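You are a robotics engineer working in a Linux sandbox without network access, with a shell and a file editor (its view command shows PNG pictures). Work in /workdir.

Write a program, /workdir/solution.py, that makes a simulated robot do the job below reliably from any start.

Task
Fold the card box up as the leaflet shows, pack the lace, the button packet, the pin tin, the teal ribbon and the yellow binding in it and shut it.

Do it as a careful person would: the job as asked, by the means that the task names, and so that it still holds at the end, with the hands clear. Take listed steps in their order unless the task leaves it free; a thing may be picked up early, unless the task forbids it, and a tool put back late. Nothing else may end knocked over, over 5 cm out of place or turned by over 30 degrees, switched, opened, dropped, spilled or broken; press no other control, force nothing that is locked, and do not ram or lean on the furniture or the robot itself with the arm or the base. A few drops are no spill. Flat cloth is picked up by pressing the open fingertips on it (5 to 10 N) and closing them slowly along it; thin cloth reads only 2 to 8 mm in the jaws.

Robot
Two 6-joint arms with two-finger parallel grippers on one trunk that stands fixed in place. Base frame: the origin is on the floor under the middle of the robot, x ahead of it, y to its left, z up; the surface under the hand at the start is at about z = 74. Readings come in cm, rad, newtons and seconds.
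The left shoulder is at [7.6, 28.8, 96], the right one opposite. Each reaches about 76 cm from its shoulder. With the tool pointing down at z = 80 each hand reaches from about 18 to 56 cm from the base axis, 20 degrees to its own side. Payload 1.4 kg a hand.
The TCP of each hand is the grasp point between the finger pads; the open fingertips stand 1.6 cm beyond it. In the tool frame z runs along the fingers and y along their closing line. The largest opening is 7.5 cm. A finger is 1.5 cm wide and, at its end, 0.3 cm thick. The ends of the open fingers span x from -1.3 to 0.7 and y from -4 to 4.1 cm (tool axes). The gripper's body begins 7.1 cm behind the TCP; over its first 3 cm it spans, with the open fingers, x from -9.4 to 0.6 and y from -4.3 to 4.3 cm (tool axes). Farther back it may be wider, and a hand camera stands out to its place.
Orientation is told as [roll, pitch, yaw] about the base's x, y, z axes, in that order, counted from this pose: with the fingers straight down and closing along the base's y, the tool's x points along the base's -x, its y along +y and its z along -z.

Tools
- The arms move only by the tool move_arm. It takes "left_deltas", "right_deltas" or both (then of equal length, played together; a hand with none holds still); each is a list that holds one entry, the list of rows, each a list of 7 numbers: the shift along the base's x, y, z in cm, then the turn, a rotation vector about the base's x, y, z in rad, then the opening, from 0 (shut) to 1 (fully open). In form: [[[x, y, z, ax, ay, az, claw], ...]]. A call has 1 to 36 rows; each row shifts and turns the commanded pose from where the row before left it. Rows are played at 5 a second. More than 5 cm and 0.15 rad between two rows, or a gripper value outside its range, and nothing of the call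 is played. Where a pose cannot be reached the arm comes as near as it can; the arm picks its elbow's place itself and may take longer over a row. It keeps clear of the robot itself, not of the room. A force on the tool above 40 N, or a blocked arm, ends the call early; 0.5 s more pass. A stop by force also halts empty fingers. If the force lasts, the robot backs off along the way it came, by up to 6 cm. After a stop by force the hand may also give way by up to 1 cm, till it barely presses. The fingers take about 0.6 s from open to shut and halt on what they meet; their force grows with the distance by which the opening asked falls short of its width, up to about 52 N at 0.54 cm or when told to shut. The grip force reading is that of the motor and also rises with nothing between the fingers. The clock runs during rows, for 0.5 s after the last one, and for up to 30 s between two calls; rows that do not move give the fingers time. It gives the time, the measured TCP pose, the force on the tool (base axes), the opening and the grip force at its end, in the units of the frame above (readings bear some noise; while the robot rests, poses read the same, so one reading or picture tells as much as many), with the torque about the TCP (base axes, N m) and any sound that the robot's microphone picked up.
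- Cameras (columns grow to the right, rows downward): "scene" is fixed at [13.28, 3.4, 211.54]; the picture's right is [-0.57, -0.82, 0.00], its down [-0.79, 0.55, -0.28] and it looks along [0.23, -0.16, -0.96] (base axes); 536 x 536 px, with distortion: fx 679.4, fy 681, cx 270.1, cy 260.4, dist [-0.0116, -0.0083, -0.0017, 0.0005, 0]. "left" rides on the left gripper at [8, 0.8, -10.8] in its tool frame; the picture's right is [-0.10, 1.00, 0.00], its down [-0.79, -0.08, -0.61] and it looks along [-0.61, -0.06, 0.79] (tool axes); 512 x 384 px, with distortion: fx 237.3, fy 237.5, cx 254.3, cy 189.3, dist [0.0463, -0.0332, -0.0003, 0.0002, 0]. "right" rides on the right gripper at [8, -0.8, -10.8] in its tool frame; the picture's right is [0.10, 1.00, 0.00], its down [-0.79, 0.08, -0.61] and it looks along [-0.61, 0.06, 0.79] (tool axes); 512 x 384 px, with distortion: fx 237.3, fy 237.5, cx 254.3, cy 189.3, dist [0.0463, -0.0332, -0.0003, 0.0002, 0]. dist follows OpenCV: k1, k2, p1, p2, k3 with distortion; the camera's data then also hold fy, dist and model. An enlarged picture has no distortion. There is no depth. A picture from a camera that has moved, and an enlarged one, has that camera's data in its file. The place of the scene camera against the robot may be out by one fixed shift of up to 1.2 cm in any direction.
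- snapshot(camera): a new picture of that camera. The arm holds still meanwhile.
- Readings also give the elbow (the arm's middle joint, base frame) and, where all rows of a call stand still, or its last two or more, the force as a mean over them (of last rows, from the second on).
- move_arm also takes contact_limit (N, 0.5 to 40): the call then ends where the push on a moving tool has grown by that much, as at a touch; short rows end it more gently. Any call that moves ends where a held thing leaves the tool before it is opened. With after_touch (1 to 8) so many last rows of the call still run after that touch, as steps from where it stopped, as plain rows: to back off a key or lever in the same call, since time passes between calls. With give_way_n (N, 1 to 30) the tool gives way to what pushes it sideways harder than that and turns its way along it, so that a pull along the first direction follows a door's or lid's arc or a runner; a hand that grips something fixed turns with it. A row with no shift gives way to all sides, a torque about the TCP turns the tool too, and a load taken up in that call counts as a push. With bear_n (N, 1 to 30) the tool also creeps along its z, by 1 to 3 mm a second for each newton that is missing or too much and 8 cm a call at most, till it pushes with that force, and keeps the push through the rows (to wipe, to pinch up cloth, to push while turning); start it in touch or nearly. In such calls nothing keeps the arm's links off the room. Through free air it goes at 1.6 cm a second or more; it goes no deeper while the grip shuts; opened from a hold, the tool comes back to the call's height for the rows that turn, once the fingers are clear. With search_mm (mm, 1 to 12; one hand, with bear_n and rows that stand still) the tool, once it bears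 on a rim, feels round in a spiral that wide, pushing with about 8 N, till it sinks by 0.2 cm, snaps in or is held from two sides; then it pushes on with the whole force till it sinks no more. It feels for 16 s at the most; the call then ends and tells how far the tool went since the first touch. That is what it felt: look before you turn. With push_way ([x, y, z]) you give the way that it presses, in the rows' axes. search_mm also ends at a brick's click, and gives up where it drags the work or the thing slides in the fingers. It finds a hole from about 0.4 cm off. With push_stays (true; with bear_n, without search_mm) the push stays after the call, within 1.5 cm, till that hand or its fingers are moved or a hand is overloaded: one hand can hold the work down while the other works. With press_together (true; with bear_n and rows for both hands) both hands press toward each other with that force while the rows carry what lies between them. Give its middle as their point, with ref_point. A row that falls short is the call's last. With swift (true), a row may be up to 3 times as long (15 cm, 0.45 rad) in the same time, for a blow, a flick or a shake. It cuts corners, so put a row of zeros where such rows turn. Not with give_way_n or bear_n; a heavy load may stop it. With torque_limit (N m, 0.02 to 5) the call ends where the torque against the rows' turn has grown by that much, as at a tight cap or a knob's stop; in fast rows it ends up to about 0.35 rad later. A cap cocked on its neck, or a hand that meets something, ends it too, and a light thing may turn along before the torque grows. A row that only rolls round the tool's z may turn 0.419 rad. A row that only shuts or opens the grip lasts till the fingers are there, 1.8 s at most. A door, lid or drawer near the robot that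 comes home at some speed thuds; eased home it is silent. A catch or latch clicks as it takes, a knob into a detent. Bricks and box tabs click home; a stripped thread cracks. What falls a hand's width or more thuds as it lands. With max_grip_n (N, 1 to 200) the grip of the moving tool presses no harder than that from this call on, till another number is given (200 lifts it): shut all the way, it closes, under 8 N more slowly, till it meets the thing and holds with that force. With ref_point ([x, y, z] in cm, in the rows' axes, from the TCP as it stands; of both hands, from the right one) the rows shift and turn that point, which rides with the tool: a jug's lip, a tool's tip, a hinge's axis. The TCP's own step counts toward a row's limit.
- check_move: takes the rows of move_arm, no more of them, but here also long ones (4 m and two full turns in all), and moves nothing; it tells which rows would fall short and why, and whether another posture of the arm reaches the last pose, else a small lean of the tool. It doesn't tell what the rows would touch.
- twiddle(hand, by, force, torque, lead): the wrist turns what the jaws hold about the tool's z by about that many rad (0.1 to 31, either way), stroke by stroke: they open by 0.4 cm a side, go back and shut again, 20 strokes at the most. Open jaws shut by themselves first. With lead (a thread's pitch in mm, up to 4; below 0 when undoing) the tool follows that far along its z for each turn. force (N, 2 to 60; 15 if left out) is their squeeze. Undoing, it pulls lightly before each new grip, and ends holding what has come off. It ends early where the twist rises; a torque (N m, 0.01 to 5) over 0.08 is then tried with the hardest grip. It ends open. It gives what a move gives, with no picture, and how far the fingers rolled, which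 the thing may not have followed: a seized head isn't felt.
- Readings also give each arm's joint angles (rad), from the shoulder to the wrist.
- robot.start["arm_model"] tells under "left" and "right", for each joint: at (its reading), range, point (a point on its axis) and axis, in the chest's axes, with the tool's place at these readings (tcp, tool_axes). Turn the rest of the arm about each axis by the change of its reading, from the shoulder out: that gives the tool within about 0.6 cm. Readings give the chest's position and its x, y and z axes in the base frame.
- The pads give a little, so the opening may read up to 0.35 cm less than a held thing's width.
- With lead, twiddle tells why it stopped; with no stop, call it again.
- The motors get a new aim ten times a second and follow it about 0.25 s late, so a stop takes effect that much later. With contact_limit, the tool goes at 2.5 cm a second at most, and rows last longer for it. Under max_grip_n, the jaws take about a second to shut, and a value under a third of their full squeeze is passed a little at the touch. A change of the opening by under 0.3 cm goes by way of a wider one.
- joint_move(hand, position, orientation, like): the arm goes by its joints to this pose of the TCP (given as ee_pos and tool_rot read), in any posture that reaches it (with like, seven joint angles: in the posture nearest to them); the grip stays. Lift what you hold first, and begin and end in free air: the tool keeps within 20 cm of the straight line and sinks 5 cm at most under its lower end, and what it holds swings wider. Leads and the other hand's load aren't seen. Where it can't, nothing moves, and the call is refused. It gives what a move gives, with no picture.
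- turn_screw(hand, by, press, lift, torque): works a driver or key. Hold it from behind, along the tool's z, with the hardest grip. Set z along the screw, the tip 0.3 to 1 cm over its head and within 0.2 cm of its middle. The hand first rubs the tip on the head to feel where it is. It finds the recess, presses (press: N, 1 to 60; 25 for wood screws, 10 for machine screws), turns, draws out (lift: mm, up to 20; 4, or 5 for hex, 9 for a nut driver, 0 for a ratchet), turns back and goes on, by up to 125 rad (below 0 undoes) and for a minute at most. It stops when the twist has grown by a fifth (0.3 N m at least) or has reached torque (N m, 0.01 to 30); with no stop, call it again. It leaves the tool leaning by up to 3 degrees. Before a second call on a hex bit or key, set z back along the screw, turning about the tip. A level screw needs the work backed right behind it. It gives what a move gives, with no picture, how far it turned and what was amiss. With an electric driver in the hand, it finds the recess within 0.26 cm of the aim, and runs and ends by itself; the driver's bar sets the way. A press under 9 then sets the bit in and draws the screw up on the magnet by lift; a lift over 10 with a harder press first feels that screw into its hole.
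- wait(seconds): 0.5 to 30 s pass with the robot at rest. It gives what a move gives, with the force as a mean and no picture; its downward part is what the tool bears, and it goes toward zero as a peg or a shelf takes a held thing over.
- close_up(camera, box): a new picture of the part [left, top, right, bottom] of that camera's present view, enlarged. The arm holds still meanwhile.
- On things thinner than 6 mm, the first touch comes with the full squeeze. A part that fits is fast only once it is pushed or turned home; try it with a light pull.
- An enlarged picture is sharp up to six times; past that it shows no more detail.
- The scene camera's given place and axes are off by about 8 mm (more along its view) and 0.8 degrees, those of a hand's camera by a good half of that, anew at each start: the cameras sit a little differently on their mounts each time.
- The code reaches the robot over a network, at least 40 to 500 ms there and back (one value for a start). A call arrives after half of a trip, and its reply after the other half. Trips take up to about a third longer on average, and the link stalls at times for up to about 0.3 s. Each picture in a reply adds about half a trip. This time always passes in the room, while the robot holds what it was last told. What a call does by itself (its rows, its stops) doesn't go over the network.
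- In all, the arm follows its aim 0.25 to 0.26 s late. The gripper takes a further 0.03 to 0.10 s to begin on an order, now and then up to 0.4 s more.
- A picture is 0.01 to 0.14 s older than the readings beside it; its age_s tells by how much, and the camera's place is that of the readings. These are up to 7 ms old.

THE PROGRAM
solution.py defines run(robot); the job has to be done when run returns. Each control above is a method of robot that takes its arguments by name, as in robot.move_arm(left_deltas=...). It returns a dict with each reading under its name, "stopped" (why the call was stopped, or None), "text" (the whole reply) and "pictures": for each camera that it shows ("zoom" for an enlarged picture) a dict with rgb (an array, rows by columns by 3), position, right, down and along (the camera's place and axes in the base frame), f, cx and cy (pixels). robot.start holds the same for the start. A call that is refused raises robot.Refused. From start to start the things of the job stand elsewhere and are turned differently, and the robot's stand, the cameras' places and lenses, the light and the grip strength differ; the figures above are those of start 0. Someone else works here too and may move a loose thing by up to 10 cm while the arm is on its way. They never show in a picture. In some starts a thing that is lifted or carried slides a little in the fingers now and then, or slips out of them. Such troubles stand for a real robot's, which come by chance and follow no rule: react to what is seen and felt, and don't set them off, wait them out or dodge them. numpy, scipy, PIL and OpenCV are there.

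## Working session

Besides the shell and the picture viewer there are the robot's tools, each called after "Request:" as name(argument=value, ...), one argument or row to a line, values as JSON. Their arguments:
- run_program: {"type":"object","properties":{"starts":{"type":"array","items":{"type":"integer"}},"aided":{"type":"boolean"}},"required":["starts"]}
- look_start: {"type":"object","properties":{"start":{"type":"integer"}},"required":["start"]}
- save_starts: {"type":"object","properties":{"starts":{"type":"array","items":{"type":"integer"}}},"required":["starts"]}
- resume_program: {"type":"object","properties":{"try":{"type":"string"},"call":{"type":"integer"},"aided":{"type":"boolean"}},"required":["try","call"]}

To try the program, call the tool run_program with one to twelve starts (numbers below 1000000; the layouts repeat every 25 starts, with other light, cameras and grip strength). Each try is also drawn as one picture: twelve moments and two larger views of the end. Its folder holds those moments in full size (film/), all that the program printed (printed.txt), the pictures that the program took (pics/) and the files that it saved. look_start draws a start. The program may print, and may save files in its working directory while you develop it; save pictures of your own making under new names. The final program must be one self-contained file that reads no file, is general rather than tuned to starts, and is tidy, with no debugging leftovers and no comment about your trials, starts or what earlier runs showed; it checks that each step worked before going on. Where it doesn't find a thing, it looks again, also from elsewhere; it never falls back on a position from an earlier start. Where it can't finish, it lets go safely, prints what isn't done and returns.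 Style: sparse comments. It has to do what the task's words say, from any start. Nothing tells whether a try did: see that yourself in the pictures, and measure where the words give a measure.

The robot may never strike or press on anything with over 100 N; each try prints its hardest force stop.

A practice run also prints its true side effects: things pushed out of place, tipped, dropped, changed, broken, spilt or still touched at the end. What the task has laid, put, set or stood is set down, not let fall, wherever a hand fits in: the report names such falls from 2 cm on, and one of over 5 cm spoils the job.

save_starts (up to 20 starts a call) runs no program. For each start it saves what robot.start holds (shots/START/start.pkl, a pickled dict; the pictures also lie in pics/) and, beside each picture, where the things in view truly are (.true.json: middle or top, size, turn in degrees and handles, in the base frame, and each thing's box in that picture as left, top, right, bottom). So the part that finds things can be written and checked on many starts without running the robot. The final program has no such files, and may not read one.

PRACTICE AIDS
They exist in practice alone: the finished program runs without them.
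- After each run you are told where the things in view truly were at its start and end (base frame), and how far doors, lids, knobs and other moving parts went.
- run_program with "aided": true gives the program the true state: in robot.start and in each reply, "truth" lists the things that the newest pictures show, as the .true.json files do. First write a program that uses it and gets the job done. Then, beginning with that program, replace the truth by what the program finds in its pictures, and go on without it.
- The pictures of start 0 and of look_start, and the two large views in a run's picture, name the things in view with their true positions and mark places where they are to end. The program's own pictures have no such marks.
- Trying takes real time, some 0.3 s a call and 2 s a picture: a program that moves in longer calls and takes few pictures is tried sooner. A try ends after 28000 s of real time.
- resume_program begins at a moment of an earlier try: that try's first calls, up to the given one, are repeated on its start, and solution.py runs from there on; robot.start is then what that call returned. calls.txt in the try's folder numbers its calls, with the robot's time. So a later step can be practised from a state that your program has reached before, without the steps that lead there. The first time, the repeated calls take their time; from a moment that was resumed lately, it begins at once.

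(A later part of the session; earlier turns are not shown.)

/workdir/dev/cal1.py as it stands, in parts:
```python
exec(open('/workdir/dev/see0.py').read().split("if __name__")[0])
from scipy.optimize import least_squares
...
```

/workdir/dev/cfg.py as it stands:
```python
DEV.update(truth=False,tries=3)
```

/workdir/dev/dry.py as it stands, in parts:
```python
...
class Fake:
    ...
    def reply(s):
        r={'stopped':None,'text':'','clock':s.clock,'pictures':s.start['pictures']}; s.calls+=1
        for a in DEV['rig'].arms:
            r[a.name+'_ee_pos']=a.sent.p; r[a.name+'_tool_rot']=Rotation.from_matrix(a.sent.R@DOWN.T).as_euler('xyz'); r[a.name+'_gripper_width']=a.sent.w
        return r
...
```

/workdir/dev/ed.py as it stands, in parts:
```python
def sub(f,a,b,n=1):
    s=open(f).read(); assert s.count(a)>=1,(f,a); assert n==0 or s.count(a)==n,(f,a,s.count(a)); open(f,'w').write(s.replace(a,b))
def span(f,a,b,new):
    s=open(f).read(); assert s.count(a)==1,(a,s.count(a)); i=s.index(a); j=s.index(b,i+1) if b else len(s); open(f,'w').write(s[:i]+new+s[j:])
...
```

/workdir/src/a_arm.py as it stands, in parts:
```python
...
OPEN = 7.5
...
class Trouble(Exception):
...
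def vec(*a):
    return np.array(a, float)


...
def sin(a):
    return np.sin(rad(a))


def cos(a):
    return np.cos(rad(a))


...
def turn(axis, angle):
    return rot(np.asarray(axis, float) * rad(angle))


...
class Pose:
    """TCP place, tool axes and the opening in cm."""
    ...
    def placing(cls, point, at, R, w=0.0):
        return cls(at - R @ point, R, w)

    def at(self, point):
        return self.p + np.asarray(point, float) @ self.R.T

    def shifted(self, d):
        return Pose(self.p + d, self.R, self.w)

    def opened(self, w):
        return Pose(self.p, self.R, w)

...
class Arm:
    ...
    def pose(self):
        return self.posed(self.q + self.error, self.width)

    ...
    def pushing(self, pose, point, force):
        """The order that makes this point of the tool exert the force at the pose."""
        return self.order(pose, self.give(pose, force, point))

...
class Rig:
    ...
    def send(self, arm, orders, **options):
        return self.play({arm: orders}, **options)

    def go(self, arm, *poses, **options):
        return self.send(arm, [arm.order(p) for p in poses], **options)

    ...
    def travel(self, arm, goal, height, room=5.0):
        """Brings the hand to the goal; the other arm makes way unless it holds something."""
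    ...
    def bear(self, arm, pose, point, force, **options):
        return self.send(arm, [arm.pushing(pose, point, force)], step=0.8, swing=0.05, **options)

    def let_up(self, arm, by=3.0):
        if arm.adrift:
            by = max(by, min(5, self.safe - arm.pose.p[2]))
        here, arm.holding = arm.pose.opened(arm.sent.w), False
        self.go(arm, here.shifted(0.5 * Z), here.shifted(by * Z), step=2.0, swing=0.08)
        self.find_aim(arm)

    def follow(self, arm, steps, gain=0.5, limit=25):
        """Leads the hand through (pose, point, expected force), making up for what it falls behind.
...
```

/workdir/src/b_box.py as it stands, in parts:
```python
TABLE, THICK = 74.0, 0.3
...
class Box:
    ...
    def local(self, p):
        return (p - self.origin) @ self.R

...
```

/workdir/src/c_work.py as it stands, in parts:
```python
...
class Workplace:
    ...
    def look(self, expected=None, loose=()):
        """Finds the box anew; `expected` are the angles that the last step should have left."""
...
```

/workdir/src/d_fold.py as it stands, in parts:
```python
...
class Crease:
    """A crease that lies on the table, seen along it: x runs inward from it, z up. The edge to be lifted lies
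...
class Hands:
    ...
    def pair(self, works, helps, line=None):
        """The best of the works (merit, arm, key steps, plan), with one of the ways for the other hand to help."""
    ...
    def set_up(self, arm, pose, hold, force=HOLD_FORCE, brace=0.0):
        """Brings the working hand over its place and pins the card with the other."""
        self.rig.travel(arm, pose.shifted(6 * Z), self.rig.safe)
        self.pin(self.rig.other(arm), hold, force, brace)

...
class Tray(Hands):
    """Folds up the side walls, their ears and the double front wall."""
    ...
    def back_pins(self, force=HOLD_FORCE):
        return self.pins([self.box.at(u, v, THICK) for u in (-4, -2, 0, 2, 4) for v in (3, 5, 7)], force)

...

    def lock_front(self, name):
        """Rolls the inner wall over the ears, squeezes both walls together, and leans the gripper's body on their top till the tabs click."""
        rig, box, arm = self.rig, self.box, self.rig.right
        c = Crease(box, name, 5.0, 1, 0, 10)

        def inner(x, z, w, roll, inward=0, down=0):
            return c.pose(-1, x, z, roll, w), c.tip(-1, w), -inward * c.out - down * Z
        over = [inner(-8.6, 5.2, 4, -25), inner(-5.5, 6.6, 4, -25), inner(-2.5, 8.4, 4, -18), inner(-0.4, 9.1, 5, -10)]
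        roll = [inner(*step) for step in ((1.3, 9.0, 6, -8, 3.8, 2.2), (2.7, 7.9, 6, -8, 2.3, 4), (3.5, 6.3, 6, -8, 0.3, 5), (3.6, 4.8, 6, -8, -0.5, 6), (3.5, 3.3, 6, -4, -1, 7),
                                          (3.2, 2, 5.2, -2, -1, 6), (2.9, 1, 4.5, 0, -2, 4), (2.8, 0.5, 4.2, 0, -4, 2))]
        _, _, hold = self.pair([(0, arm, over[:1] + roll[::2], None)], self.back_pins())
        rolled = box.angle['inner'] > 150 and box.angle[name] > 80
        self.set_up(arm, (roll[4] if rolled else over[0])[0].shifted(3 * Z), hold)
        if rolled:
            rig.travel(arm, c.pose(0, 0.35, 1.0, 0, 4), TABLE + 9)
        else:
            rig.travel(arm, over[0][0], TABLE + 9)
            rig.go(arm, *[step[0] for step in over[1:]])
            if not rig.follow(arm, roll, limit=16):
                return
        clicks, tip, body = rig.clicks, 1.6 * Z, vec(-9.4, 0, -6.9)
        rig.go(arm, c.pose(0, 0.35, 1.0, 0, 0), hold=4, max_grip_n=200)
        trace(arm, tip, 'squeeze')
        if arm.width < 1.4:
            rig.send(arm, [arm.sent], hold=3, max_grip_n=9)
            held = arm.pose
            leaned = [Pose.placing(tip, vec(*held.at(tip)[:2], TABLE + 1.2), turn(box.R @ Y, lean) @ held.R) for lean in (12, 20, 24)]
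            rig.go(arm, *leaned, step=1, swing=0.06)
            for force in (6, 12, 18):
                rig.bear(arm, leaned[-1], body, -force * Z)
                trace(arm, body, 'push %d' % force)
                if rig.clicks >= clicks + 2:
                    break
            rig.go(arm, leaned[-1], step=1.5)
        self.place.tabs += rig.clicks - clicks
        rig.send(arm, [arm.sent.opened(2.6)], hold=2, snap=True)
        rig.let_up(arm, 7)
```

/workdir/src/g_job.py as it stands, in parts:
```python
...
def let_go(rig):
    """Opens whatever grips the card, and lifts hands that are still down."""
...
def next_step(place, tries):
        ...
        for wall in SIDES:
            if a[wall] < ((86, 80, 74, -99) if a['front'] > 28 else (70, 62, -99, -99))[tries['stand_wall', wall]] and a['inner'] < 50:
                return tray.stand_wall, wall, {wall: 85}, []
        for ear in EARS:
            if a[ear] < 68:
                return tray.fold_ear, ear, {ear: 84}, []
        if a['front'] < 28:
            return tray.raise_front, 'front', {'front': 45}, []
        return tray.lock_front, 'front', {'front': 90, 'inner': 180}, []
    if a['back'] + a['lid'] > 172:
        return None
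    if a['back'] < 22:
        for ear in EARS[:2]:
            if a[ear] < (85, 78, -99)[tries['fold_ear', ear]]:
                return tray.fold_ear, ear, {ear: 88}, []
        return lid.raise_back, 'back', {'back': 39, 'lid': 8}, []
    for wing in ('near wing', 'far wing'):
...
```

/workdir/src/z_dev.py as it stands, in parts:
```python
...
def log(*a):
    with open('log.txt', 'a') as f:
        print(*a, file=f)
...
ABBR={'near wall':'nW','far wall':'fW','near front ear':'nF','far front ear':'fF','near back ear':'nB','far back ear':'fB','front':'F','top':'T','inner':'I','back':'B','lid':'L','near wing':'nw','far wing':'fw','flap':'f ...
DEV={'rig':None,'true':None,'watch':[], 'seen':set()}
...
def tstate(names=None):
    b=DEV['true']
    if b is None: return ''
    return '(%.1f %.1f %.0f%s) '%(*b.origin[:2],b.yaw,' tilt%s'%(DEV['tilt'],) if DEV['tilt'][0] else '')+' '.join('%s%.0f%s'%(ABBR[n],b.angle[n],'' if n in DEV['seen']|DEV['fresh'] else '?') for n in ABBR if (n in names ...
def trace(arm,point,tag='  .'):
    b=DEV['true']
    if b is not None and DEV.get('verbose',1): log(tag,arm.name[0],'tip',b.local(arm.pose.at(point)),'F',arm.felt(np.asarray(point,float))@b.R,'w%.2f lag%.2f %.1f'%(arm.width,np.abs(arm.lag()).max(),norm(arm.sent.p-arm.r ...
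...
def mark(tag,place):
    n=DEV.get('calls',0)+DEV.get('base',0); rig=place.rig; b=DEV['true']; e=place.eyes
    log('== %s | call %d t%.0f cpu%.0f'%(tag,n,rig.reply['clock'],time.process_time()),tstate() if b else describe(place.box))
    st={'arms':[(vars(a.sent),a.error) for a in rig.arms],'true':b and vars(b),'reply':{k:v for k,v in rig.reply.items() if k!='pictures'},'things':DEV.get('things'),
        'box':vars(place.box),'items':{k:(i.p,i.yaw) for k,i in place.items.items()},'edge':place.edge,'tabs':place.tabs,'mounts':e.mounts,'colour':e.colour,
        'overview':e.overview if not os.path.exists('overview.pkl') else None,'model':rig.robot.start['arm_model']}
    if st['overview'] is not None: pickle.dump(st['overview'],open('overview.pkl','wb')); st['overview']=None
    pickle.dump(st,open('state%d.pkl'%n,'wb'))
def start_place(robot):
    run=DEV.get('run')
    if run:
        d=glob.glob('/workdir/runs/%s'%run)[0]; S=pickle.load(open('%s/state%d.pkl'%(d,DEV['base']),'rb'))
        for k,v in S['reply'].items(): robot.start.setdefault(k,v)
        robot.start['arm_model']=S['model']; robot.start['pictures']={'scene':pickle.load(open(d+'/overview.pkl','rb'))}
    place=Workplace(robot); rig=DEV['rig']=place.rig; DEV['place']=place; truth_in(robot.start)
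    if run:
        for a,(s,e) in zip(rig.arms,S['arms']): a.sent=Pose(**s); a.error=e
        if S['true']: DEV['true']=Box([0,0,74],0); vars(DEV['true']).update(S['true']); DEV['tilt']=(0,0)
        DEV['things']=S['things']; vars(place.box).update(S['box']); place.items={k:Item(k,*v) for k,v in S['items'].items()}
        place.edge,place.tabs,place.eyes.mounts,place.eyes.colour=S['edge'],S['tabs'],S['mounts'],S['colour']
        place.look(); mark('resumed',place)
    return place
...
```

```bash
cd /workdir && python3 - <<'E'
import sys; sys.path.insert(0,'dev'); from ed import *
sub(Z,"""for n in ABBR if (n in names if names else abs(b.angle[n])>1))""","""for n in ABBR if (n in names if names else abs(b.angle[n])>1))+(' T%.0f'%DEV['raw'].get('top',0) if names and 'inner' in names and 'raw' in DEV else '')""")
sub(Z,"""def trace(arm,point,tag='  .'):""","""def halt(*a):
    log('HALT',*a); raise SystemExit
def trace(arm,point,tag='  .'):""")
E
cat dev/ed.py; cat dev/mk.sh; grep -n "stop\|until" src/z_dev.py dev/cfg.py | head; cat runs/088_start1/calls.txt | sed -n 425,445p | cut -c1-200
```

```text
def sub(f,a,b,n=1):
    s=open(f).read(); assert s.count(a)>=1,(f,a); assert n==0 or s.count(a)==n,(f,a,s.count(a)); open(f,'w').write(s.replace(a,b))
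def span(f,a,b,new):
    s=open(f).read(); assert s.count(a)==1,(a,s.count(a)); i=s.index(a); j=s.index(b,i+1) if b else len(s); open(f,'w').write(s[:i]+new+s[j:])
A,B,C,W,D,L,P,G,Z=['/workdir/src/'+n for n in 'a_arm.py b_box.py c_see.py c_work.py d_fold.py e_lid.py f_pack.py g_job.py z_dev.py'.split()]
#!/bin/bash
cd /workdir; cat src/[a-y]_*.py src/z_dev.py "$@" > solution.py; python3 -m py_compile solution.py
src/z_dev.py:37:    notes=[l for l in reply['text'].split('\n') if not l.startswith(('clock','left_','right_','chest')) and 'allow a turn' not in l and 'stops so far' not in l and 'picture' not in l and 'times; it has' not in l and l not in ('taken','')]
425 759.1 s move_arm
426 760.5 s move_arm
427 761.3 s move_arm
428 762.8 s move_arm
429 764.5 s move_arm
430 765.9 s move_arm
431 768.4 s move_arm
432 769.4 s move_arm
433 770.4 s move_arm
434 771.3 s move_arm
435 772.5 s move_arm
436 773.9 s move_arm
437 775.4 s move_arm
438 778.0 s move_arm
439 780.7 s move_arm
440 785.6 s move_arm
441 785.7 s close_up
442 785.9 s snapshot
443 786.0 s snapshot
444 789.6 s move_arm
445 790.7 s move_arm
```

```bash
cd /workdir && grep -n "def halt\|' T%.0f'" src/z_dev.py | cut -c1-80; cat dev/cfg.py; ls runs/088_start1 | head -60 | tr '\n' ' '; cat dev/sheet.py | head -30
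```

```text
27:    return '(%.1f %.1f %.0f%s) '%(*b.origin[:2],b.yaw,' tilt%s'%(DEV['tilt'],
28:def halt(*a):
DEV.update(truth=False,tries=3)
calls.txt film film.png log.txt look1.pkl look10.pkl look11.pkl look12.pkl look13.pkl look14.pkl look15.pkl look16.pkl look17.pkl look2.pkl look3.pkl look4.pkl look5.pkl look6.pkl look7.pkl look8.pkl look9.pkl overview.pkl pics printed.txt sight1.pkl sight2.pkl solution.py state159.pkl state209.pkl state241.pkl state269.pkl state29.pkl state297.pkl state325.pkl state353.pkl state397.pkl state412.pkl state443.pkl state457.pkl state488.pkl state515.pkl state55.pkl state560.pkl state607.pkl state81.pkl state98.pkl import sys,glob,cv2,numpy as np,os
run=sorted(glob.glob('/workdir/runs/*'))[-1] if len(sys.argv)<2 or sys.argv[1]=='-' else glob.glob('/workdir/runs/%s*'%sys.argv[1])[0]
pat=sys.argv[2] if len(sys.argv)>2 else 'zoom'
cols=int(sys.argv[3]) if len(sys.argv)>3 else 4
sz=int(sys.argv[4]) if len(sys.argv)>4 else 400
f=[p for p in sorted(glob.glob(run+'/pics/*.png')) if any(k in os.path.basename(p) for k in pat.split(',')) and not os.path.basename(p).startswith('000')]
if len(sys.argv)>5: f=eval('f[%s]'%sys.argv[5])
ims=[]
for p in f:
    im=cv2.imread(p); k=sz/max(im.shape[:2]); im=cv2.resize(im,None,fx=k,fy=k,interpolation=cv2.INTER_AREA)
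    o=np.zeros((sz,sz,3),np.uint8); o[:im.shape[0],:im.shape[1]]=im[:sz,:sz]
    cv2.putText(o,os.path.basename(p)[:-4],(3,14),0,.5,(0,255,255),1); ims.append(o)
while len(ims)%cols: ims.append(np.zeros((sz,sz,3),np.uint8))
cv2.imwrite('/tmp/a.png',np.vstack([np.hstack(ims[i:i+cols]) for i in range(0,len(ims),cols)]))
print(run,len(f))
```

```bash
cd /workdir && python3 - <<'E'
import sys; sys.path.insert(0,'dev'); from ed import *
sub(Z,"""def halt(*a):
    log('HALT',*a); raise SystemExit
""","")
sub(Z,"""    pickle.dump(st,open('state%d.pkl'%n,'wb'))
""","""    pickle.dump(st,open('state%d.pkl'%n,'wb'))
    if DEV.get('until') and tag.startswith(DEV['until']):
        DEV['times']=DEV.get('times',1)-1
        if DEV['times']<=0: raise Trouble('dev halt')
""")
sub(D,"for force in (6, 12, 18):","for force in (6, 12, 18, 24, 30):")
E
cat > dev/cfg.py <<'E'
DEV.update(truth=False,tries=3,run='088_start1',base=412,until='lock_front')
E
dev/mk.sh dev/cfg.py
```

```text
(no output)
```

Request:
resume_program(
  try="088_start1",
  call=412,
  aided=true,
)

```text
start 1: the program ran to its end; ended at 822 s after 53 calls; force stops 0; side effects: none; picture: runs/089_start1/film.png
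truly, at the start (base frame, cm): card box middle [49.5, -5.9, 74.1], turned -8.0 degrees; lace middle [39.0, 49.8, 74.9], turned -13.0 degrees; card box inside top [49.6, -5.7, 74.3], turned -8.0 degrees; button packet middle [41.6, 28.6, 74.9], turned -99.0 degrees; pin tin middle [66.6, -23.9, 74.9], turned 143.0 degrees; teal ribbon middle [57.2, -30.0, 74.9], turned 174.0 degrees; yellow binding middle [49.4, -39.3, 74.9], turned 135.0 degrees; card box left back ear middle [39.7, 6.2, 74.1], turned to 0.0 degrees (shut 90.0, open 0.0); card box left lid wing middle [42.2, 16.4, 74.1], turned to 0.0 degrees (shut 90.0, open 0.0); card box left side middle [38.1, -4.2, 74.1], turned to 0.0 degrees (shut 90.0, open 0.0); card box back wall middle [51.1, 4.6, 74.1], turned to -0.0 degrees (shut 90.0, open 0.0); card box lid middle [52.6, 14.5, 74.1], turned to 0.0 degrees (shut 90.0, open 0.0); card box left front ear middle [36.5, -14.8, 74.1], turned to -0.0 degrees (shut 90.0, open 0.0); card box lid flap middle [54.0, 24.0, 74.1], turned to 0.0 degrees (shut 90.0, open 0.0); card box front wall middle [48.0, -16.3, 74.1], turned to -0.0 degrees (shut 90.0, open 0.0); card box right back ear middle [62.5, 2.8, 74.1], turned to 0.0 degrees (shut 90.0, open 0.0)
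truly, at the end (base frame, cm): card box middle [40.8, -8.0, 74.1], turned 1.0 degrees; lace middle [39.0, 49.8, 74.9], turned -13.0 degrees; card box inside top [40.8, -7.8, 74.3], turned 1.0 degrees; button packet middle [38.2, 33.4, 74.9], turned -172.0 degrees; pin tin middle [66.6, -23.9, 74.9], turned 143.0 degrees; yellow binding middle [49.4, -39.3, 74.9], turned 135.0 degrees; card box wall top middle [40.9, -15.8, 79.0], turned to 79.2 degrees (shut 90.0, open 0.0); card box lid flap middle [40.3, 22.3, 74.2], turned to 0.2 degrees (shut 90.0, open 0.0); card box left front ear middle [34.6, -15.9, 76.6], turned to 89.6 degrees (shut 90.0, open 0.0); card box front wall middle [40.9, -16.1, 76.6], turned to 89.5 degrees (shut 90.0, open 0.0); card box inner wall middle [40.9, -15.4, 76.7], turned to 99.8 degrees (shut 90.0, open 0.0); card box left lid wing middle [29.9, 12.8, 74.2], turned to 0.3 degrees (shut 90.0, open 0.0); card box lid middle [40.5, 12.7, 74.2], turned to -0.1 degrees (shut 90.0, open 0.0); card box left side middle [31.6, -8.1, 76.6], turned to 88.8 degrees (shut 90.0, open 0.0); card box right lid wing middle [51.0, 13.1, 74.2], turned to 1.1 degrees (shut 90.0, open 0.0); card box left back ear middle [34.2, -0.2, 76.6], turned to 89.5 degrees (shut 90.0, open 0.0)
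truly, parts that move: card box left back ear turns from 90 (shut) to 0 (open) degrees: 0 at the start, -39.2 to 169.8 on the way, 89.5 at the end; card box left lid wing turns from 90 (shut) to 0 (open) degrees: 0 at the start, 0 to 0.4 on the way, 0.3 at the end; card box left side turns from 90 (shut) to 0 (open) degrees: 0 at the start, -0.6 to 150.2 on the way, 88.8 at the end; card box back wall turns from 90 (shut) to 0 (open) degrees: -0 at the start, -1.5 to 9 on the way, 0.1 at the end; card box lid turns from 90 (shut) to 0 (open) degrees: 0 at the start, -0.3 to 0 on the way, -0.1 at the end; card box left front ear turns from 90 (shut) to 0 (open) degrees: -0 at the start, -39.3 to 160.8 on the way, 89.6 at the end; card box lid flap turns from 90 (shut) to 0 (open) degrees: 0 at the start, 0 to 0.3 on the way, 0.2 at the end; card box front wall turns from 90 (shut) to 0 (open) degrees: -0 at the start, -0 to 91.9 on the way, 89.5 at the end
Not done: dev halt
```

```bash
cd /workdir && cut -c1-200 runs/089_start1/log.txt; python3 - <<'E'
import sys; sys.path.insert(0,'dev')
import pickle,glob
for s in (0,2,3,4,6,7,13):
    for l in open('runs/088_start%d/log.txt'%s):
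        if l.startswith(('squeeze','push ')) : print(s,l[:150].rstrip())
E
```

```text
   look1 mis 0.00 off [-0.51  0.2 ] -0.7 
== resumed | call 417 t738 cpu1 (40.1 -7.6 -2) nW84 fW85? nF85 fF83 nB90? fB91? F45 I3 fw1?
pair right  hold [-4.35  2.78  1.86] [ 0.24 -0.02 -0.97] room 3.9 merit 4.8
pin l tip [-5.3   2.83  0.29] F [  0.24  -0.02 -14.6 ] w0.02 lag0.09 5.4 (40.1 -7.6 -2) fW85
stand r tip [ 8.25 -4.58  2.87] F [-3.26  0.07  2.38] w3.52 lag0.07 2.2 (40.1 -7.6 -2) fW92
   look2 mis 0.00 off [-0.51  0.2 ] -0.7 
== stand_wall far wall | call 432 t768 cpu4 (40.1 -7.6 -2) nW84 fW85? nF85 fF83 nB90? fB91? F44 I3 fw1?
pair right  hold [0.36 5.43 1.9 ] [ 0.01 -0.47 -0.88] room 4.1 merit 4.7
pin l tip [-1.16  5.33 -0.13] F [ -0.22   0.16 -20.78] w0.02 lag0.12 9.7 (40.1 -7.6 -2) F44? I3 T1
  . r tip [-5.73 -6.48  8.66] F [0.15 2.49 0.99] w6.01 lag0.05 1.4 (40.1 -7.6 -2) F92 I24 T13
  . r tip [-5.74 -5.59  8.06] F [ 0.23  2.56 -3.16] w6.02 lag0.04 0.9 (40.1 -7.6 -2) F92 I38 T25
  . r tip [-5.75 -4.48  6.46] F [ 0.38  0.27 -4.01] w6.05 lag0.02 0.9 (40.1 -7.6 -2) F92 I68 T55
  . r tip [-5.7  -4.34  5.19] F [ 0.51 -0.08 -6.44] w6.05 lag0.04 1.6 (40.1 -7.6 -2) F91 I90 T58
  . r tip [-5.78 -4.61  3.15] F [ 0.48 -0.95 -5.14] w6.05 lag0.05 1.5 (40.1 -7.6 -2) F91 I127 T60
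  . r tip [-5.52 -4.32  1.73] F [ 0.41 -2.23 -1.71] w5.18 lag0.05 1.4 (40.1 -7.6 -2) F87 I139 T67
  . r tip [-5.65 -4.72  1.2 ] F [ 0.48 -2.96 -1.32] w4.95 lag0.05 1.7 (40.2 -7.6 -2) F87 I139 T64
  . r tip [-5.65 -5.08  0.7 ] F [ 0.31 -4.46  0.23] w4.25 lag0.07 2.4 (40.2 -7.7 -2) F88 I147 T64
squeeze r tip [-5.69 -7.67  0.67] F [-0.25  0.14  3.  ] w0.86 lag0.02 0.5 (40.2 -7.7 -2) F90 I180 T66
push 6 r tip [ 5.74 -7.58  5.63] F [-0.25  0.06 -7.46] w0.92 lag0.05 1.9 (40.8 -8.0 1) F90 I180 T66
push 12 r tip [ 5.76 -7.56  5.54] F [ -0.16   0.   -12.99] w0.92 lag0.07 3.2 (40.8 -8.0 1) F90 I180 T67
push 18 r tip [ 5.71 -7.53  5.39] F [ -0.06  -0.15 -18.33] w0.95 lag0.09 4.6 (40.8 -8.0 1) F90 I180 T72
push 24 r tip [ 5.56 -7.62  5.19] F [  0.1   -0.02 -23.6 ] w0.95 lag0.12 5.8 (40.8 -8.0 1) F90 I180 T73
NOTE ['heard: click, click']
push 30 r tip [ 5.48 -7.59  4.79] F [ -0.12  -0.26 -27.9 ] w0.95 lag0.14 6.9 (40.8 -8.0 1) F90 I180 T80
   look3 mis 0.00 off [-0.56  0.3 ] -0.4 
== lock_front front | call 465 t821 cpu6 (40.8 -8.0 1) nW89 fW89? nF90 fF90 nB90? fB91? F90 I179 fw1?
GIVEN UP dev halt
0 squeeze r tip [-4.85 -8.07  0.99] F [ 0.14 -0.16  1.19] w0.83 lag0.01 0.2 (38.2 -7.3 -1) F90 I180
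0 push 6 r tip [ 6.72 -8.19  5.54] F [-0.33 -0.08 -8.09] w0.92 lag0.04 1.9 (38.7 -7.5 2) F90 I180
2 squeeze r tip [-5.21 -7.12  0.96] F [ 0.36 -0.06  1.11] w0.84 lag0.01 0.3 (39.1 -8.9 1) F90 I180
2 push 6 r tip [ 6.4  -6.99  5.51] F [-0.57  0.13 -7.86] w0.92 lag0.05 2.0 (39.7 -9.2 4) F90 I180
3 squeeze r tip [-4.83 -7.5   0.98] F [ 0.07 -0.22  1.07] w0.79 lag0.01 0.2 (39.8 -8.2 0) F90 I180
3 push 6 r tip [ 6.9  -7.38  5.54] F [ 0.2   0.   -7.79] w0.92 lag0.04 1.8 (40.1 -8.4 1) F90 I180
4 squeeze r tip [-4.28 -7.8   0.88] F [-0.1   0.07  1.82] w0.85 lag0.02 0.3 (37.7 -8.1 0) F90 I180
4 push 6 r tip [ 7.12 -7.9   5.52] F [ 0.31  0.12 -7.58] w0.93 lag0.05 1.5 (38.0 -8.3 2) F90 I180
6 squeeze r tip [-4.57 -7.63  1.12] F [-0.09 -0.16  0.27] w0.83 lag0.02 0.1 (38.4 -7.5 2) F90 I180
6 push 6 r tip [ 6.92 -7.33  5.64] F [ 1.53 -0.31 -7.97] w0.92 lag0.05 1.6 (38.4 -7.5 2) F90 I180
6 push 12 r tip [ 6.88 -7.33  5.47] F [  1.32  -0.53 -13.23] w0.93 lag0.08 2.8 (38.4 -7.5 2) F90 I180
7 squeeze r tip [-4.21 -7.11  0.86] F [ 0.19 -0.2   1.99] w0.85 lag0.01 0.3 (37.6 -8.6 -1) F90 I180
7 push 6 r tip [ 7.44 -6.96  5.54] F [-0.01  0.07 -8.05] w0.92 lag0.05 1.6 (37.9 -8.8 1) F90 I180
13 squeeze r tip [-5.67 -7.56  1.  ] F [-0.12 -0.22  0.98] w0.83 lag0.01 0.2 (39.9 -7.1 -5) F90 I180
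13 push 6 r tip [ 5.98 -7.66  5.5 ] F [ 0.56  0.29 -7.91] w0.91 lag0.04 1.6 (40.2 -7.2 -4) F90 I180
13 push 12 r tip [ 5.84 -7.62  5.4 ] F [  0.59   0.12 -13.44] w0.91 lag0.07 2.9 (40.2 -7.3 -3) F90 I180
```

```bash
cd /workdir && python3 - <<'E'
import sys; sys.path.insert(0,'dev'); from ed import *
sub(D,"""(3.5, 3.3, 6, -4, -1, 7),
                                          (3.2, 2, 5.2, -2, -1, 6), (2.9, 1, 4.5, 0, -2, 4), (2.8, 0.5, 4.2, 0, -4, 2))]""","""(3.5, 3.3, 6, -4, -1, 7),
                                          *DEV['ending'])]""")
sub(D,"rig.go(arm, c.pose(0, 0.35, 1.0, 0, 0), hold=4, max_grip_n=200)","rig.send(arm, [arm.pushing(c.pose(0, 0.35, DEV['zs'], 0, 0), tip, -DEV['fd'] * Z)], hold=4, max_grip_n=200)")
E
cat > dev/lock.py <<'E'
def run(robot):
    place=start_place(robot); DEV['watch']=['front','inner']
    Tray(place).lock_front('front'); let_go(place.rig); mark('lock',place)
E
cat > dev/cfg.py <<'E'
DEV.update(truth=False,tries=3,run='088_start1',base=412,ending=((3.2,2.4,4.8,-2,-1,6),(2.6,1.9,3.2,0,-1,4),(1.8,1.5,2.2,0,0,3)),zs=1.0,fd=2)
E
dev/mk.sh dev/cfg.py dev/lock.py
```

```text
(no output)
```

Request:
resume_program(
  try="088_start1",
  call=412,
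  aided=true,
)

```text
start 1: the program ran to its end; ended at 784 s after 33 calls; force stops 0; side effects: none; picture: runs/090_start1/film.png
truly, at the start (base frame, cm): card box middle [49.5, -5.9, 74.1], turned -8.0 degrees; lace middle [39.0, 49.8, 74.9], turned -13.0 degrees; card box inside top [49.6, -5.7, 74.3], turned -8.0 degrees; button packet middle [41.6, 28.6, 74.9], turned -99.0 degrees; pin tin middle [66.6, -23.9, 74.9], turned 143.0 degrees; teal ribbon middle [57.2, -30.0, 74.9], turned 174.0 degrees; yellow binding middle [49.4, -39.3, 74.9], turned 135.0 degrees; card box left back ear middle [39.7, 6.2, 74.1], turned to 0.0 degrees (shut 90.0, open 0.0); card box left lid wing middle [42.2, 16.4, 74.1], turned to 0.0 degrees (shut 90.0, open 0.0); card box left side middle [38.1, -4.2, 74.1], turned to 0.0 degrees (shut 90.0, open 0.0); card box back wall middle [51.1, 4.6, 74.1], turned to -0.0 degrees (shut 90.0, open 0.0); card box lid middle [52.6, 14.5, 74.1], turned to 0.0 degrees (shut 90.0, open 0.0); card box left front ear middle [36.5, -14.8, 74.1], turned to -0.0 degrees (shut 90.0, open 0.0); card box lid flap middle [54.0, 24.0, 74.1], turned to 0.0 degrees (shut 90.0, open 0.0); card box front wall middle [48.0, -16.3, 74.1], turned to -0.0 degrees (shut 90.0, open 0.0); card box right back ear middle [62.5, 2.8, 74.1], turned to 0.0 degrees (shut 90.0, open 0.0)
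truly, at the end (base frame, cm): card box middle [40.1, -7.6, 74.1], turned -2.0 degrees; lace middle [39.0, 49.8, 74.9], turned -13.0 degrees; card box inside top [40.2, -7.5, 74.3], turned -2.0 degrees; button packet middle [38.2, 33.4, 74.9], turned -172.0 degrees; pin tin middle [66.6, -23.9, 74.9], turned 143.0 degrees; teal ribbon middle [54.5, -48.0, 74.9], turned 154.0 degrees; yellow binding middle [49.4, -39.3, 74.9], turned 135.0 degrees; card box wall top middle [39.8, -15.5, 79.0], turned to 79.3 degrees (shut 90.0, open 0.0); card box left front ear middle [33.5, -15.2, 76.6], turned to 89.6 degrees (shut 90.0, open 0.0); card box left back ear middle [34.0, 0.5, 76.6], turned to 89.5 degrees (shut 90.0, open 0.0); card box inner wall middle [39.8, -15.1, 76.7], turned to 99.7 degrees (shut 90.0, open 0.0); card box front wall middle [39.8, -15.8, 76.6], turned to 89.5 degrees (shut 90.0, open 0.0); card box back wall middle [40.6, 2.9, 74.2], turned to 0.1 degrees (shut 90.0, open 0.0); card box right back ear middle [47.0, -0.1, 76.6], turned to 90.8 degrees (shut 90.0, open 0.0); card box left side middle [31.0, -7.2, 76.6], turned to 88.8 degrees (shut 90.0, open 0.0); card box right side middle [49.3, -8.0, 76.6], turned to 88.8 degrees (shut 90.0, open 0.0)
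truly, parts that move: card box left back ear turns from 90 (shut) to 0 (open) degrees: 0 at the start, 0 to 89.5 on the way, 89.5 at the end; card box left lid wing turns from 90 (shut) to 0 (open) degrees: 0 at the start, 0 to 0.3 on the way, 0.3 at the end; card box left side turns from 90 (shut) to 0 (open) degrees: 0 at the start, 0 to 88.8 on the way, 88.8 at the end; card box back wall turns from 90 (shut) to 0 (open) degrees: -0 at the start, -0 to 0.2 on the way, 0.1 at the end; card box lid turns from 90 (shut) to 0 (open) degrees: 0 at the start, -0.2 to 0 on the way, -0.1 at the end; card box left front ear turns from 90 (shut) to 0 (open) degrees: -0 at the start, -0 to 106.6 on the way, 89.6 at the end; card box lid flap turns from 90 (shut) to 0 (open) degrees: 0 at the start, 0 to 0.2 on the way, 0.2 at the end; card box front wall turns from 90 (shut) to 0 (open) degrees: -0 at the start, -0 to 92 on the way, 89.5 at the end
```

```bash
cd /workdir && cut -c1-200 runs/090*/log.txt | tail -n +4
```

```text
pin l tip [-0.9   5.48 -0.1 ] F [ -0.3   -0.18 -20.9 ] w0.02 lag0.13 9.7 (40.1 -7.6 -2) F45? I3 T1
  . r tip [-5.79 -6.41  8.66] F [0.22 2.45 0.96] w5.97 lag0.05 1.4 (40.1 -7.6 -2) F92 I24 T13
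  . r tip [-5.8  -5.5   8.04] F [ 0.35  2.4  -3.01] w5.99 lag0.03 0.9 (40.1 -7.6 -2) F92 I40 T26
  . r tip [-5.76 -4.4   6.35] F [ 0.46 -0.12 -3.21] w6.00 lag0.02 0.8 (40.1 -7.6 -2) F92 I70 T56
  . r tip [-5.71 -4.35  5.25] F [ 0.58 -0.07 -6.47] w6.01 lag0.04 1.5 (40.1 -7.6 -2) F91 I88 T59
  . r tip [-5.83 -4.54  3.03] F [ 0.62 -1.3  -4.21] w6.00 lag0.04 1.4 (40.1 -7.6 -2) F90 I128 T63
  . r tip [-5.51 -4.48  2.19] F [ 0.46 -1.84 -1.89] w4.77 lag0.04 1.2 (40.1 -7.6 -2) F87 I136 T70
  . r tip [-5.42 -5.3   2.07] F [ 0.25 -1.1  -1.33] w3.03 lag0.02 0.8 (40.1 -7.6 -2) F89 I146 T72
  . r tip [-5.45 -6.07  1.97] F [ 0.25  0.23 -2.3 ] w2.06 lag0.02 0.4 (40.1 -7.6 -2) F90 I160 T75
squeeze r tip [-5.69 -7.61  1.92] F [ 0.15  0.61 -6.94] w0.83 lag0.05 1.1 (40.2 -7.6 -2) F90 I180 T69
push 6 r tip [ 5.95 -7.67  5.71] F [ 1.62  0.15 -8.95] w0.89 lag0.06 2.2 (40.2 -7.6 -2) F90 I180 T69
push 12 r tip [ 6.05 -7.69  5.54] F [  1.4    0.17 -14.18] w0.89 lag0.07 3.4 (40.1 -7.6 -2) F90 I180 T69
push 18 r tip [ 6.07 -7.67  5.43] F [  1.24   0.11 -19.66] w0.89 lag0.09 4.7 (40.1 -7.6 -2) F90 I180 T70
push 24 r tip [ 5.86 -7.66  5.13] F [  1.27  -0.11 -24.54] w0.94 lag0.12 5.9 (40.1 -7.6 -2) F90 I180 T79
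NOTE ['heard: click, click']
push 30 r tip [ 5.8  -7.82  4.81] F [  0.79   0.11 -29.24] w0.92 lag0.14 7.0 (40.1 -7.6 -2) F90 I180 T80
== lock | call 445 t784 cpu2 (40.1 -7.6 -2) nW89 fW89 nF90 fF90 nB90 fB91 F90 I179 fw1?
```

```bash
cd /workdir && python3 - <<'E'
import sys; sys.path.insert(0,'dev'); from ed import *
sub(D,"""                trace(arm, body, 'push %d' % force)
""","""                trace(arm, body, 'push %d' % force)
                log('      tip', box.local(arm.pose.at(tip)), 'grip', rig.reply['right_grip_force'], DEV['raw'].get('near wall'), DEV['raw'].get('far wall'))
""")
sub(D,"""            rig.go(arm, *leaned, step=1, swing=0.06)
""","""            log('      grip', rig.reply['right_grip_force'], arm.width)
            rig.go(arm, *leaned, step=1, swing=0.06)
            trace(arm, body, 'leaned')
""")
E
sed -i "s/088_start1',base=412/088_start12',base=475/" dev/cfg.py; dev/mk.sh dev/cfg.py dev/lock.py
```

```text
(no output)
```

Request:
resume_program(
  try="088_start12",
  call=475,
  aided=true,
)

```text
start 12: the program ran to its end; ended at 886 s after 25 calls; force stops 0; side effects: none; picture: runs/091_start12/film.png
truly, at the start (base frame, cm): card box middle [51.4, -14.7, 74.1], turned -3.0 degrees; lace middle [45.9, 29.1, 74.9], turned 97.0 degrees; card box inside top [51.4, -14.6, 74.3], turned -3.0 degrees; button packet middle [33.4, 4.1, 74.9], turned 147.0 degrees; pin tin middle [52.1, -43.4, 74.9], turned 110.0 degrees; teal ribbon middle [40.4, -39.4, 74.9], turned 43.0 degrees; yellow binding middle [33.6, -17.5, 74.9], turned 154.0 degrees; card box left front ear middle [39.3, -24.9, 74.1], turned to -0.0 degrees (shut 90.0, open 0.0); card box inner wall middle [50.6, -30.7, 74.1], turned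 to 0.0 degrees (shut 90.0, open 0.0); card box wall top middle [50.8, -28.0, 74.1], turned to -0.0 degrees (shut 90.0, open 0.0); card box front wall middle [50.9, -25.3, 74.1], turned to -0.0 degrees (shut 90.0, open 0.0); card box left side middle [39.8, -14.2, 74.1], turned to 0.0 degrees (shut 90.0, open 0.0); card box left back ear middle [40.3, -3.7, 74.1], turned to 0.0 degrees (shut 90.0, open 0.0); card box right front ear middle [62.4, -26.0, 74.1], turned to -0.0 degrees (shut 90.0, open 0.0); card box lid flap middle [52.7, 15.5, 74.1], turned to 0.0 degrees (shut 90.0, open 0.0); card box back wall middle [51.9, -4.2, 74.1], turned to -0.0 degrees (shut 90.0, open 0.0)
truly, at the end (base frame, cm): card box middle [38.5, -7.1, 74.1], turned -1.0 degrees; lace middle [49.3, 34.5, 74.9], turned -173.0 degrees; card box inside top [38.5, -6.9, 74.3], turned -1.0 degrees; button packet middle [35.3, 34.4, 74.9], turned -171.0 degrees; pin tin middle [52.1, -43.4, 74.9], turned 110.0 degrees; teal ribbon middle [40.4, -39.4, 74.9], turned 43.0 degrees; card box inner wall middle [38.3, -16.0, 79.7], turned to 45.5 degrees (shut 90.0, open 0.0); card box left front ear middle [31.9, -15.1, 76.8], turned to 84.7 degrees (shut 90.0, open 0.0); card box wall top middle [38.3, -18.2, 78.2], turned to 53.5 degrees (shut 90.0, open 0.0); card box right back ear middle [45.2, 0.7, 76.8], turned to 89.1 degrees (shut 90.0, open 0.0); card box left back ear middle [31.9, 1.4, 76.8], turned to 79.2 degrees (shut 90.0, open 0.0); card box back wall middle [38.6, 3.5, 74.2], turned to 0.3 degrees (shut 90.0, open 0.0); card box front wall middle [38.3, -16.8, 76.0], turned to 51.0 degrees (shut 90.0, open 0.0); card box left side middle [29.1, -6.9, 76.6], turned to 85.1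 degrees (shut 90.0, open 0.0); card box right side middle [47.8, -7.2, 76.6], turned to 85.5 degrees (shut 90.0, open 0.0); card box right front ear middle [44.8, -15.3, 76.8], turned to 83.7 degrees (shut 90.0, open 0.0)
truly, parts that move: card box left front ear turns from 90 (shut) to 0 (open) degrees: -0 at the start, -36 to 158.3 on the way, 84.7 at the end; card box inner wall turns from 90 (shut) to 0 (open) degrees: 0 at the start, 0 to 92.4 on the way, 45.5 at the end; card box wall top turns from 90 (shut) to 0 (open) degrees: -0 at the start, -0 to 97.7 on the way, 53.5 at the end; card box front wall turns from 90 (shut) to 0 (open) degrees: -0 at the start, -0 to 91.8 on the way, 51 at the end; card box left side turns from 90 (shut) to 0 (open) degrees: 0 at the start, -0.8 to 149.2 on the way, 85.1 at the end; card box left back ear turns from 90 (shut) to 0 (open) degrees: 0 at the start, -35.9 to 151.9 on the way, 79.2 at the end; card box right front ear turns from 90 (shut) to 0 (open) degrees: -0 at the start, -32.2 to 152.4 on the way, 83.7 at the end; card box lid flap turns from 90 (shut) to 0 (open) degrees: 0 at the start, 0 to 0.2 on the way, 0.2 at the end
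```

```bash
cd /workdir && cut -c1-200 runs/091*/log.txt | tail -n +8
```

```text
  . r tip [-5.13 -5.06  5.04] F [ 0.89 -0.32 -6.23] w6.01 lag0.05 1.5 (38.4 -7.1 -1) F91 I92 T68
  . r tip [-5.26 -5.52  3.  ] F [ 0.88 -0.95 -4.57] w6.02 lag0.05 1.2 (38.4 -7.1 -1) F91 I128 T96
  . r tip [-5.11 -5.24  2.48] F [ 1.14 -1.49 -4.01] w4.77 lag0.05 1.3 (38.4 -7.1 -1) F89 I132 T98
  . r tip [-4.97 -5.67  2.34] F [ 1.21 -1.55 -3.83] w3.60 lag0.05 1.3 (38.4 -7.1 -1) F89 I134 T98
  . r tip [-4.98 -6.58  2.05] F [ 1.35 -0.6  -4.44] w2.34 lag0.03 1.1 (38.4 -7.1 -1) F90 I154 T98
squeeze r tip [-5.1  -7.96  2.05] F [ 0.62 -0.05 -7.98] w1.42 lag0.04 1.3 (38.4 -7.1 -1) F90 I168 T76
== lock | call 500 t886 cpu3 (38.5 -7.1 -1) nW85 fW86 nF85 fF82? nB79 fB89 F51 I99 fw1?
```

```bash
cd /workdir && python3 - <<'E'
import sys; sys.path.insert(0,'dev'); from ed import *
sub(D,"""        trace(arm, tip, 'squeeze')
""","""        trace(arm, tip, 'squeeze')
        for force in (3, 7):
            if arm.width > 1.0:  # the tabs have caught on the floor
                rig.bear(arm, arm.pose.opened(0), tip, force * Z, hold=2)
                trace(arm, tip, 'eased')
""")
E
sed -i "s/zs=1.0,fd=2/zs=1.8,fd=0/" dev/cfg.py; dev/mk.sh dev/cfg.py dev/lock.py
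```

```text
(no output)
```

Request:
resume_program(
  try="088_start12",
  call=475,
  aided=true,
)

```text
start 12: the program ran to its end; ended at 895 s after 31 calls; force stops 0; side effects: none; picture: runs/092_start12/film.png
truly, at the start (base frame, cm): card box middle [51.4, -14.7, 74.1], turned -3.0 degrees; lace middle [45.9, 29.1, 74.9], turned 97.0 degrees; card box inside top [51.4, -14.6, 74.3], turned -3.0 degrees; button packet middle [33.4, 4.1, 74.9], turned 147.0 degrees; pin tin middle [52.1, -43.4, 74.9], turned 110.0 degrees; teal ribbon middle [40.4, -39.4, 74.9], turned 43.0 degrees; yellow binding middle [33.6, -17.5, 74.9], turned 154.0 degrees; card box left front ear middle [39.3, -24.9, 74.1], turned to -0.0 degrees (shut 90.0, open 0.0); card box inner wall middle [50.6, -30.7, 74.1], turned to 0.0 degrees (shut 90.0, open 0.0); card box wall top middle [50.8, -28.0, 74.1], turned to -0.0 degrees (shut 90.0, open 0.0); card box front wall middle [50.9, -25.3, 74.1], turned to -0.0 degrees (shut 90.0, open 0.0); card box left side middle [39.8, -14.2, 74.1], turned to 0.0 degrees (shut 90.0, open 0.0); card box left back ear middle [40.3, -3.7, 74.1], turned to 0.0 degrees (shut 90.0, open 0.0); card box right front ear middle [62.4, -26.0, 74.1], turned to -0.0 degrees (shut 90.0, open 0.0); card box lid flap middle [52.7, 15.5, 74.1], turned to 0.0 degrees (shut 90.0, open 0.0); card box back wall middle [51.9, -4.2, 74.1], turned to -0.0 degrees (shut 90.0, open 0.0)
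truly, at the end (base frame, cm): card box middle [38.3, -7.0, 74.1], turned -1.0 degrees; lace middle [49.3, 34.5, 74.9], turned -173.0 degrees; card box inside top [38.3, -6.8, 74.3], turned -1.0 degrees; button packet middle [35.3, 34.4, 74.9], turned -171.0 degrees; pin tin middle [52.1, -43.4, 74.9], turned 110.0 degrees; teal ribbon middle [40.4, -39.4, 74.9], turned 43.0 degrees; card box wall top middle [38.1, -14.9, 79.0], turned to 79.9 degrees (shut 90.0, open 0.0); card box left front ear middle [31.9, -14.7, 76.6], turned to 89.6 degrees (shut 90.0, open 0.0); card box inner wall middle [38.2, -14.5, 76.7], turned to 99.1 degrees (shut 90.0, open 0.0); card box front wall middle [38.1, -15.2, 76.6], turned to 89.5 degrees (shut 90.0, open 0.0); card box right back ear middle [45.0, 0.7, 76.6], turned to 89.1 degrees (shut 90.0, open 0.0); card box left back ear middle [31.9, 1.4, 76.6], turned to 79.3 degrees (shut 90.0, open 0.0); card box back wall middle [38.5, 3.6, 74.2], turned to 0.0 degrees (shut 90.0, open 0.0); card box left side middle [29.1, -6.8, 76.6], turned to 88.7 degrees (shut 90.0, open 0.0); card box right side middle [47.5, -7.2, 76.6], turned to 88.7 degrees (shut 90.0, open 0.0); card box right front ear middle [44.4, -15.0, 76.6], turned to 89.6 degrees (shut 90.0, open 0.0)
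truly, parts that move: card box left front ear turns from 90 (shut) to 0 (open) degrees: -0 at the start, -0 to 102.2 on the way, 89.6 at the end; card box inner wall turns from 90 (shut) to 0 (open) degrees: 0 at the start, 0 to 110.5 on the way, 99.1 at the end; card box wall top turns from 90 (shut) to 0 (open) degrees: -0 at the start, -0 to 97.5 on the way, 79.9 at the end; card box front wall turns from 90 (shut) to 0 (open) degrees: -0 at the start, -0 to 91.7 on the way, 89.5 at the end; card box left side turns from 90 (shut) to 0 (open) degrees: 0 at the start, 0 to 90.1 on the way, 88.7 at the end; card box left back ear turns from 90 (shut) to 0 (open) degrees: 0 at the start, 0 to 79.3 on the way, 79.3 at the end; card box right front ear turns from 90 (shut) to 0 (open) degrees: -0 at the start, -0 to 101.4 on the way, 89.6 at the end; card box lid flap turns from 90 (shut) to 0 (open) degrees: 0 at the start, 0 to 0.2 on the way, 0.2 at the end
```

```bash
cd /workdir && cut -c1-200 runs/092*/log.txt | tail -n +8
```

```text
  . r tip [-5.14 -5.15  4.84] F [ 0.87 -0.94 -5.02] w6.05 lag0.05 1.4 (38.4 -7.1 -1) F89 I95 T80
  . r tip [-5.22 -5.48  3.38] F [ 0.98 -0.93 -6.32] w6.03 lag0.06 1.5 (38.4 -7.1 -1) F88 I121 T98
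  . r tip [-5.08 -5.56  2.54] F [ 1.05 -1.05 -5.31] w4.86 lag0.05 1.3 (38.4 -7.1 -1) F88 I134 T97
  . r tip [-4.97 -5.7   2.21] F [ 1.21 -1.7  -3.88] w3.72 lag0.05 1.3 (38.4 -7.1 -1) F88 I137 T97
  . r tip [-4.91 -6.49  1.98] F [ 1.28 -0.94 -4.3 ] w2.73 lag0.03 1.1 (38.4 -7.1 -1) F88 I149 T98
squeeze r tip [-5.08 -8.01  2.08] F [ 0.32 -0.68 -0.64] w1.34 lag0.03 0.4 (38.4 -7.1 -1) F90 I170 T74
eased r tip [-5.12 -8.17  2.14] F [-0.1   0.36  2.53] w0.92 lag0.02 0.6 (38.4 -7.1 -1) F90 I180 T70
      grip 12.3 0.91
leaned r tip [ 6.42 -8.8   6.4 ] F [ 2.27  0.68 -5.38] w0.92 lag0.04 1.1 (38.4 -7.1 -1) F90 I180 T76
push 6 r tip [ 6.32 -8.77  6.29] F [  2.53   0.59 -11.06] w0.92 lag0.07 2.1 (38.4 -7.1 -1) F90 I180 T76
      tip [-5.67 -7.67  2.14] grip 10.0 88.6 88.6
NOTE ['heard: click, click']
push 12 r tip [ 6.34 -8.82  5.92] F [  1.88   0.55 -15.21] w0.96 lag0.08 3.2 (38.4 -7.1 -1) F90 I180 T80
      tip [-5.73 -7.6   2.  ] grip 11.9 88.7 88.7
== lock | call 506 t894 cpu2 (38.3 -7.0 -1) nW89 fW89 nF90 fF90 nB79 fB89 F90 I179 fw1?
```

```bash
cd /workdir && python3 - <<'E'
import sys; sys.path.insert(0,'dev'); from ed import *
span(D,"    def lock_front(self, name):",None,'''    def roll_front(self, name):
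        """Rolls the inner wall over the ears, squeezes both walls together, and presses them home."""
        rig, box, arm = self.rig, self.box, self.rig.right
        c, front = Crease(box, name, 5.0, 1, 0, 10), box.angle[name]

        def inner(x, z, w, roll, inward=0, down=0):
            return c.pose(-1, x, z, roll, w), c.tip(-1, w), -inward * c.out - down * Z
        if box.angle['inner'] < 60:
            way = [inner(*step)[0] for step in ((-8.6, 5.2, 4, -25), (-5.5, 6.6, 4, -25), (-2.5, 8.4, 4, -18), (-0.4, 9.1, 5, -10))]
            roll = [(1.3, 9.0, 6, -8, 3.8, 2.2), (2.7, 7.9, 6, -8, 2.3, 4), (3.5, 6.3, 6, -8, 0.3, 5), (3.6, 4.8, 6, -8, -0.5, 6),
                    (3.5, 3.3, 6, -4, -1, 7), (3.2, 2.4, 4.8, -2, -1, 5)]
        else:
            way = [c.pose(1, -r * cos(a) - off * sin(a), r * sin(a) - off * cos(a), -35, OPEN)
                   for r, a, off in ((7.5, front, 1.1), (3.6, front, 1.1), (3.3, (front + 90) / 2, 0.15), (3.0, 90, 0.3))]
            roll = [(3.6, 5.6, 4.9, -35, 0, 1), (3.6, 4.3, 4.6, -28, 0, 3), (3.4, 3.2, 4.1, -15, 0, 4)]
        roll = [inner(*step) for step in (*roll, (2.6, 1.9, 3.2, 0, -1, 3), (1.8, 1.5, 2.2, 0, 0, 1))]
        _, _, hold = self.pair([(0, arm, [(way[0], Z, 0 * Z), *roll[::2]], None)], self.back_pins())
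        self.set_up(arm, way[0].shifted(3 * Z), hold)
        rig.travel(arm, way[0], TABLE + 9)
        rig.go(arm, *way)
        if rig.follow(arm, roll, limit=16):
            rig.go(arm, c.pose(0, 0.35, 1.6, 0, 0), hold=4, max_grip_n=200)
            trace(arm, 1.6 * Z, 'squeeze')
            self.press_tabs(arm)
            rig.send(arm, [arm.sent.opened(2.6)], hold=2, snap=True)
        rig.let_up(arm, 7)

    def press_tabs(self, arm):
        """With the double wall in its fingers, the hand leans its body on the wall's top till the tabs click."""
        rig, clicks, tip, body = self.rig, self.rig.clicks, 1.6 * Z, vec(-9.4, 0, -6.9)
        for force in (3, 7):
            if arm.width > 1.0:  # the tabs have caught on the floor
                rig.bear(arm, arm.pose.opened(0), tip, force * Z, hold=2)
                trace(arm, tip, 'eased')
        if arm.width < 1.4:
            rig.send(arm, [arm.sent], hold=3, max_grip_n=9)
            held = arm.pose
            leaned = [Pose.placing(tip, vec(*held.at(tip)[:2], TABLE + 1.2), turn(self.box.R @ Y, lean) @ held.R) for lean in (12, 20, 24)]
            rig.go(arm, *leaned, step=1, swing=0.06)
            for force in (6, 12, 18, 24, 30, 34):
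                if rig.clicks >= clicks + 2 or not rig.bear(arm, leaned[-1], body, -force * Z):
                    break
                trace(arm, body, 'push %d' % force)
            rig.go(arm, leaned[-1], step=1.5)
        self.place.tabs += rig.clicks - clicks
''')
sub(G,"tray.lock_front, 'front', {'front': 90, 'inner': 180}, []","tray.roll_front, 'front', {'front': 52, 'inner': 100}, []")
E
sed -i "s/lock_front/roll_front/" dev/lock.py
cat > dev/cfg.py <<'E'
DEV.update(truth=False,tries=3,run='091_start12',base=500,preset={'front':52,'inner':100})
E
python3 - <<'E'
import sys; sys.path.insert(0,'/workdir/dev'); from ed import *
sub(Z,"place.look(); mark('resumed',place)","place.look(DEV.get('preset')); mark('resumed',place)")
E
dev/mk.sh dev/cfg.py dev/lock.py
```

```text
(no output)
```

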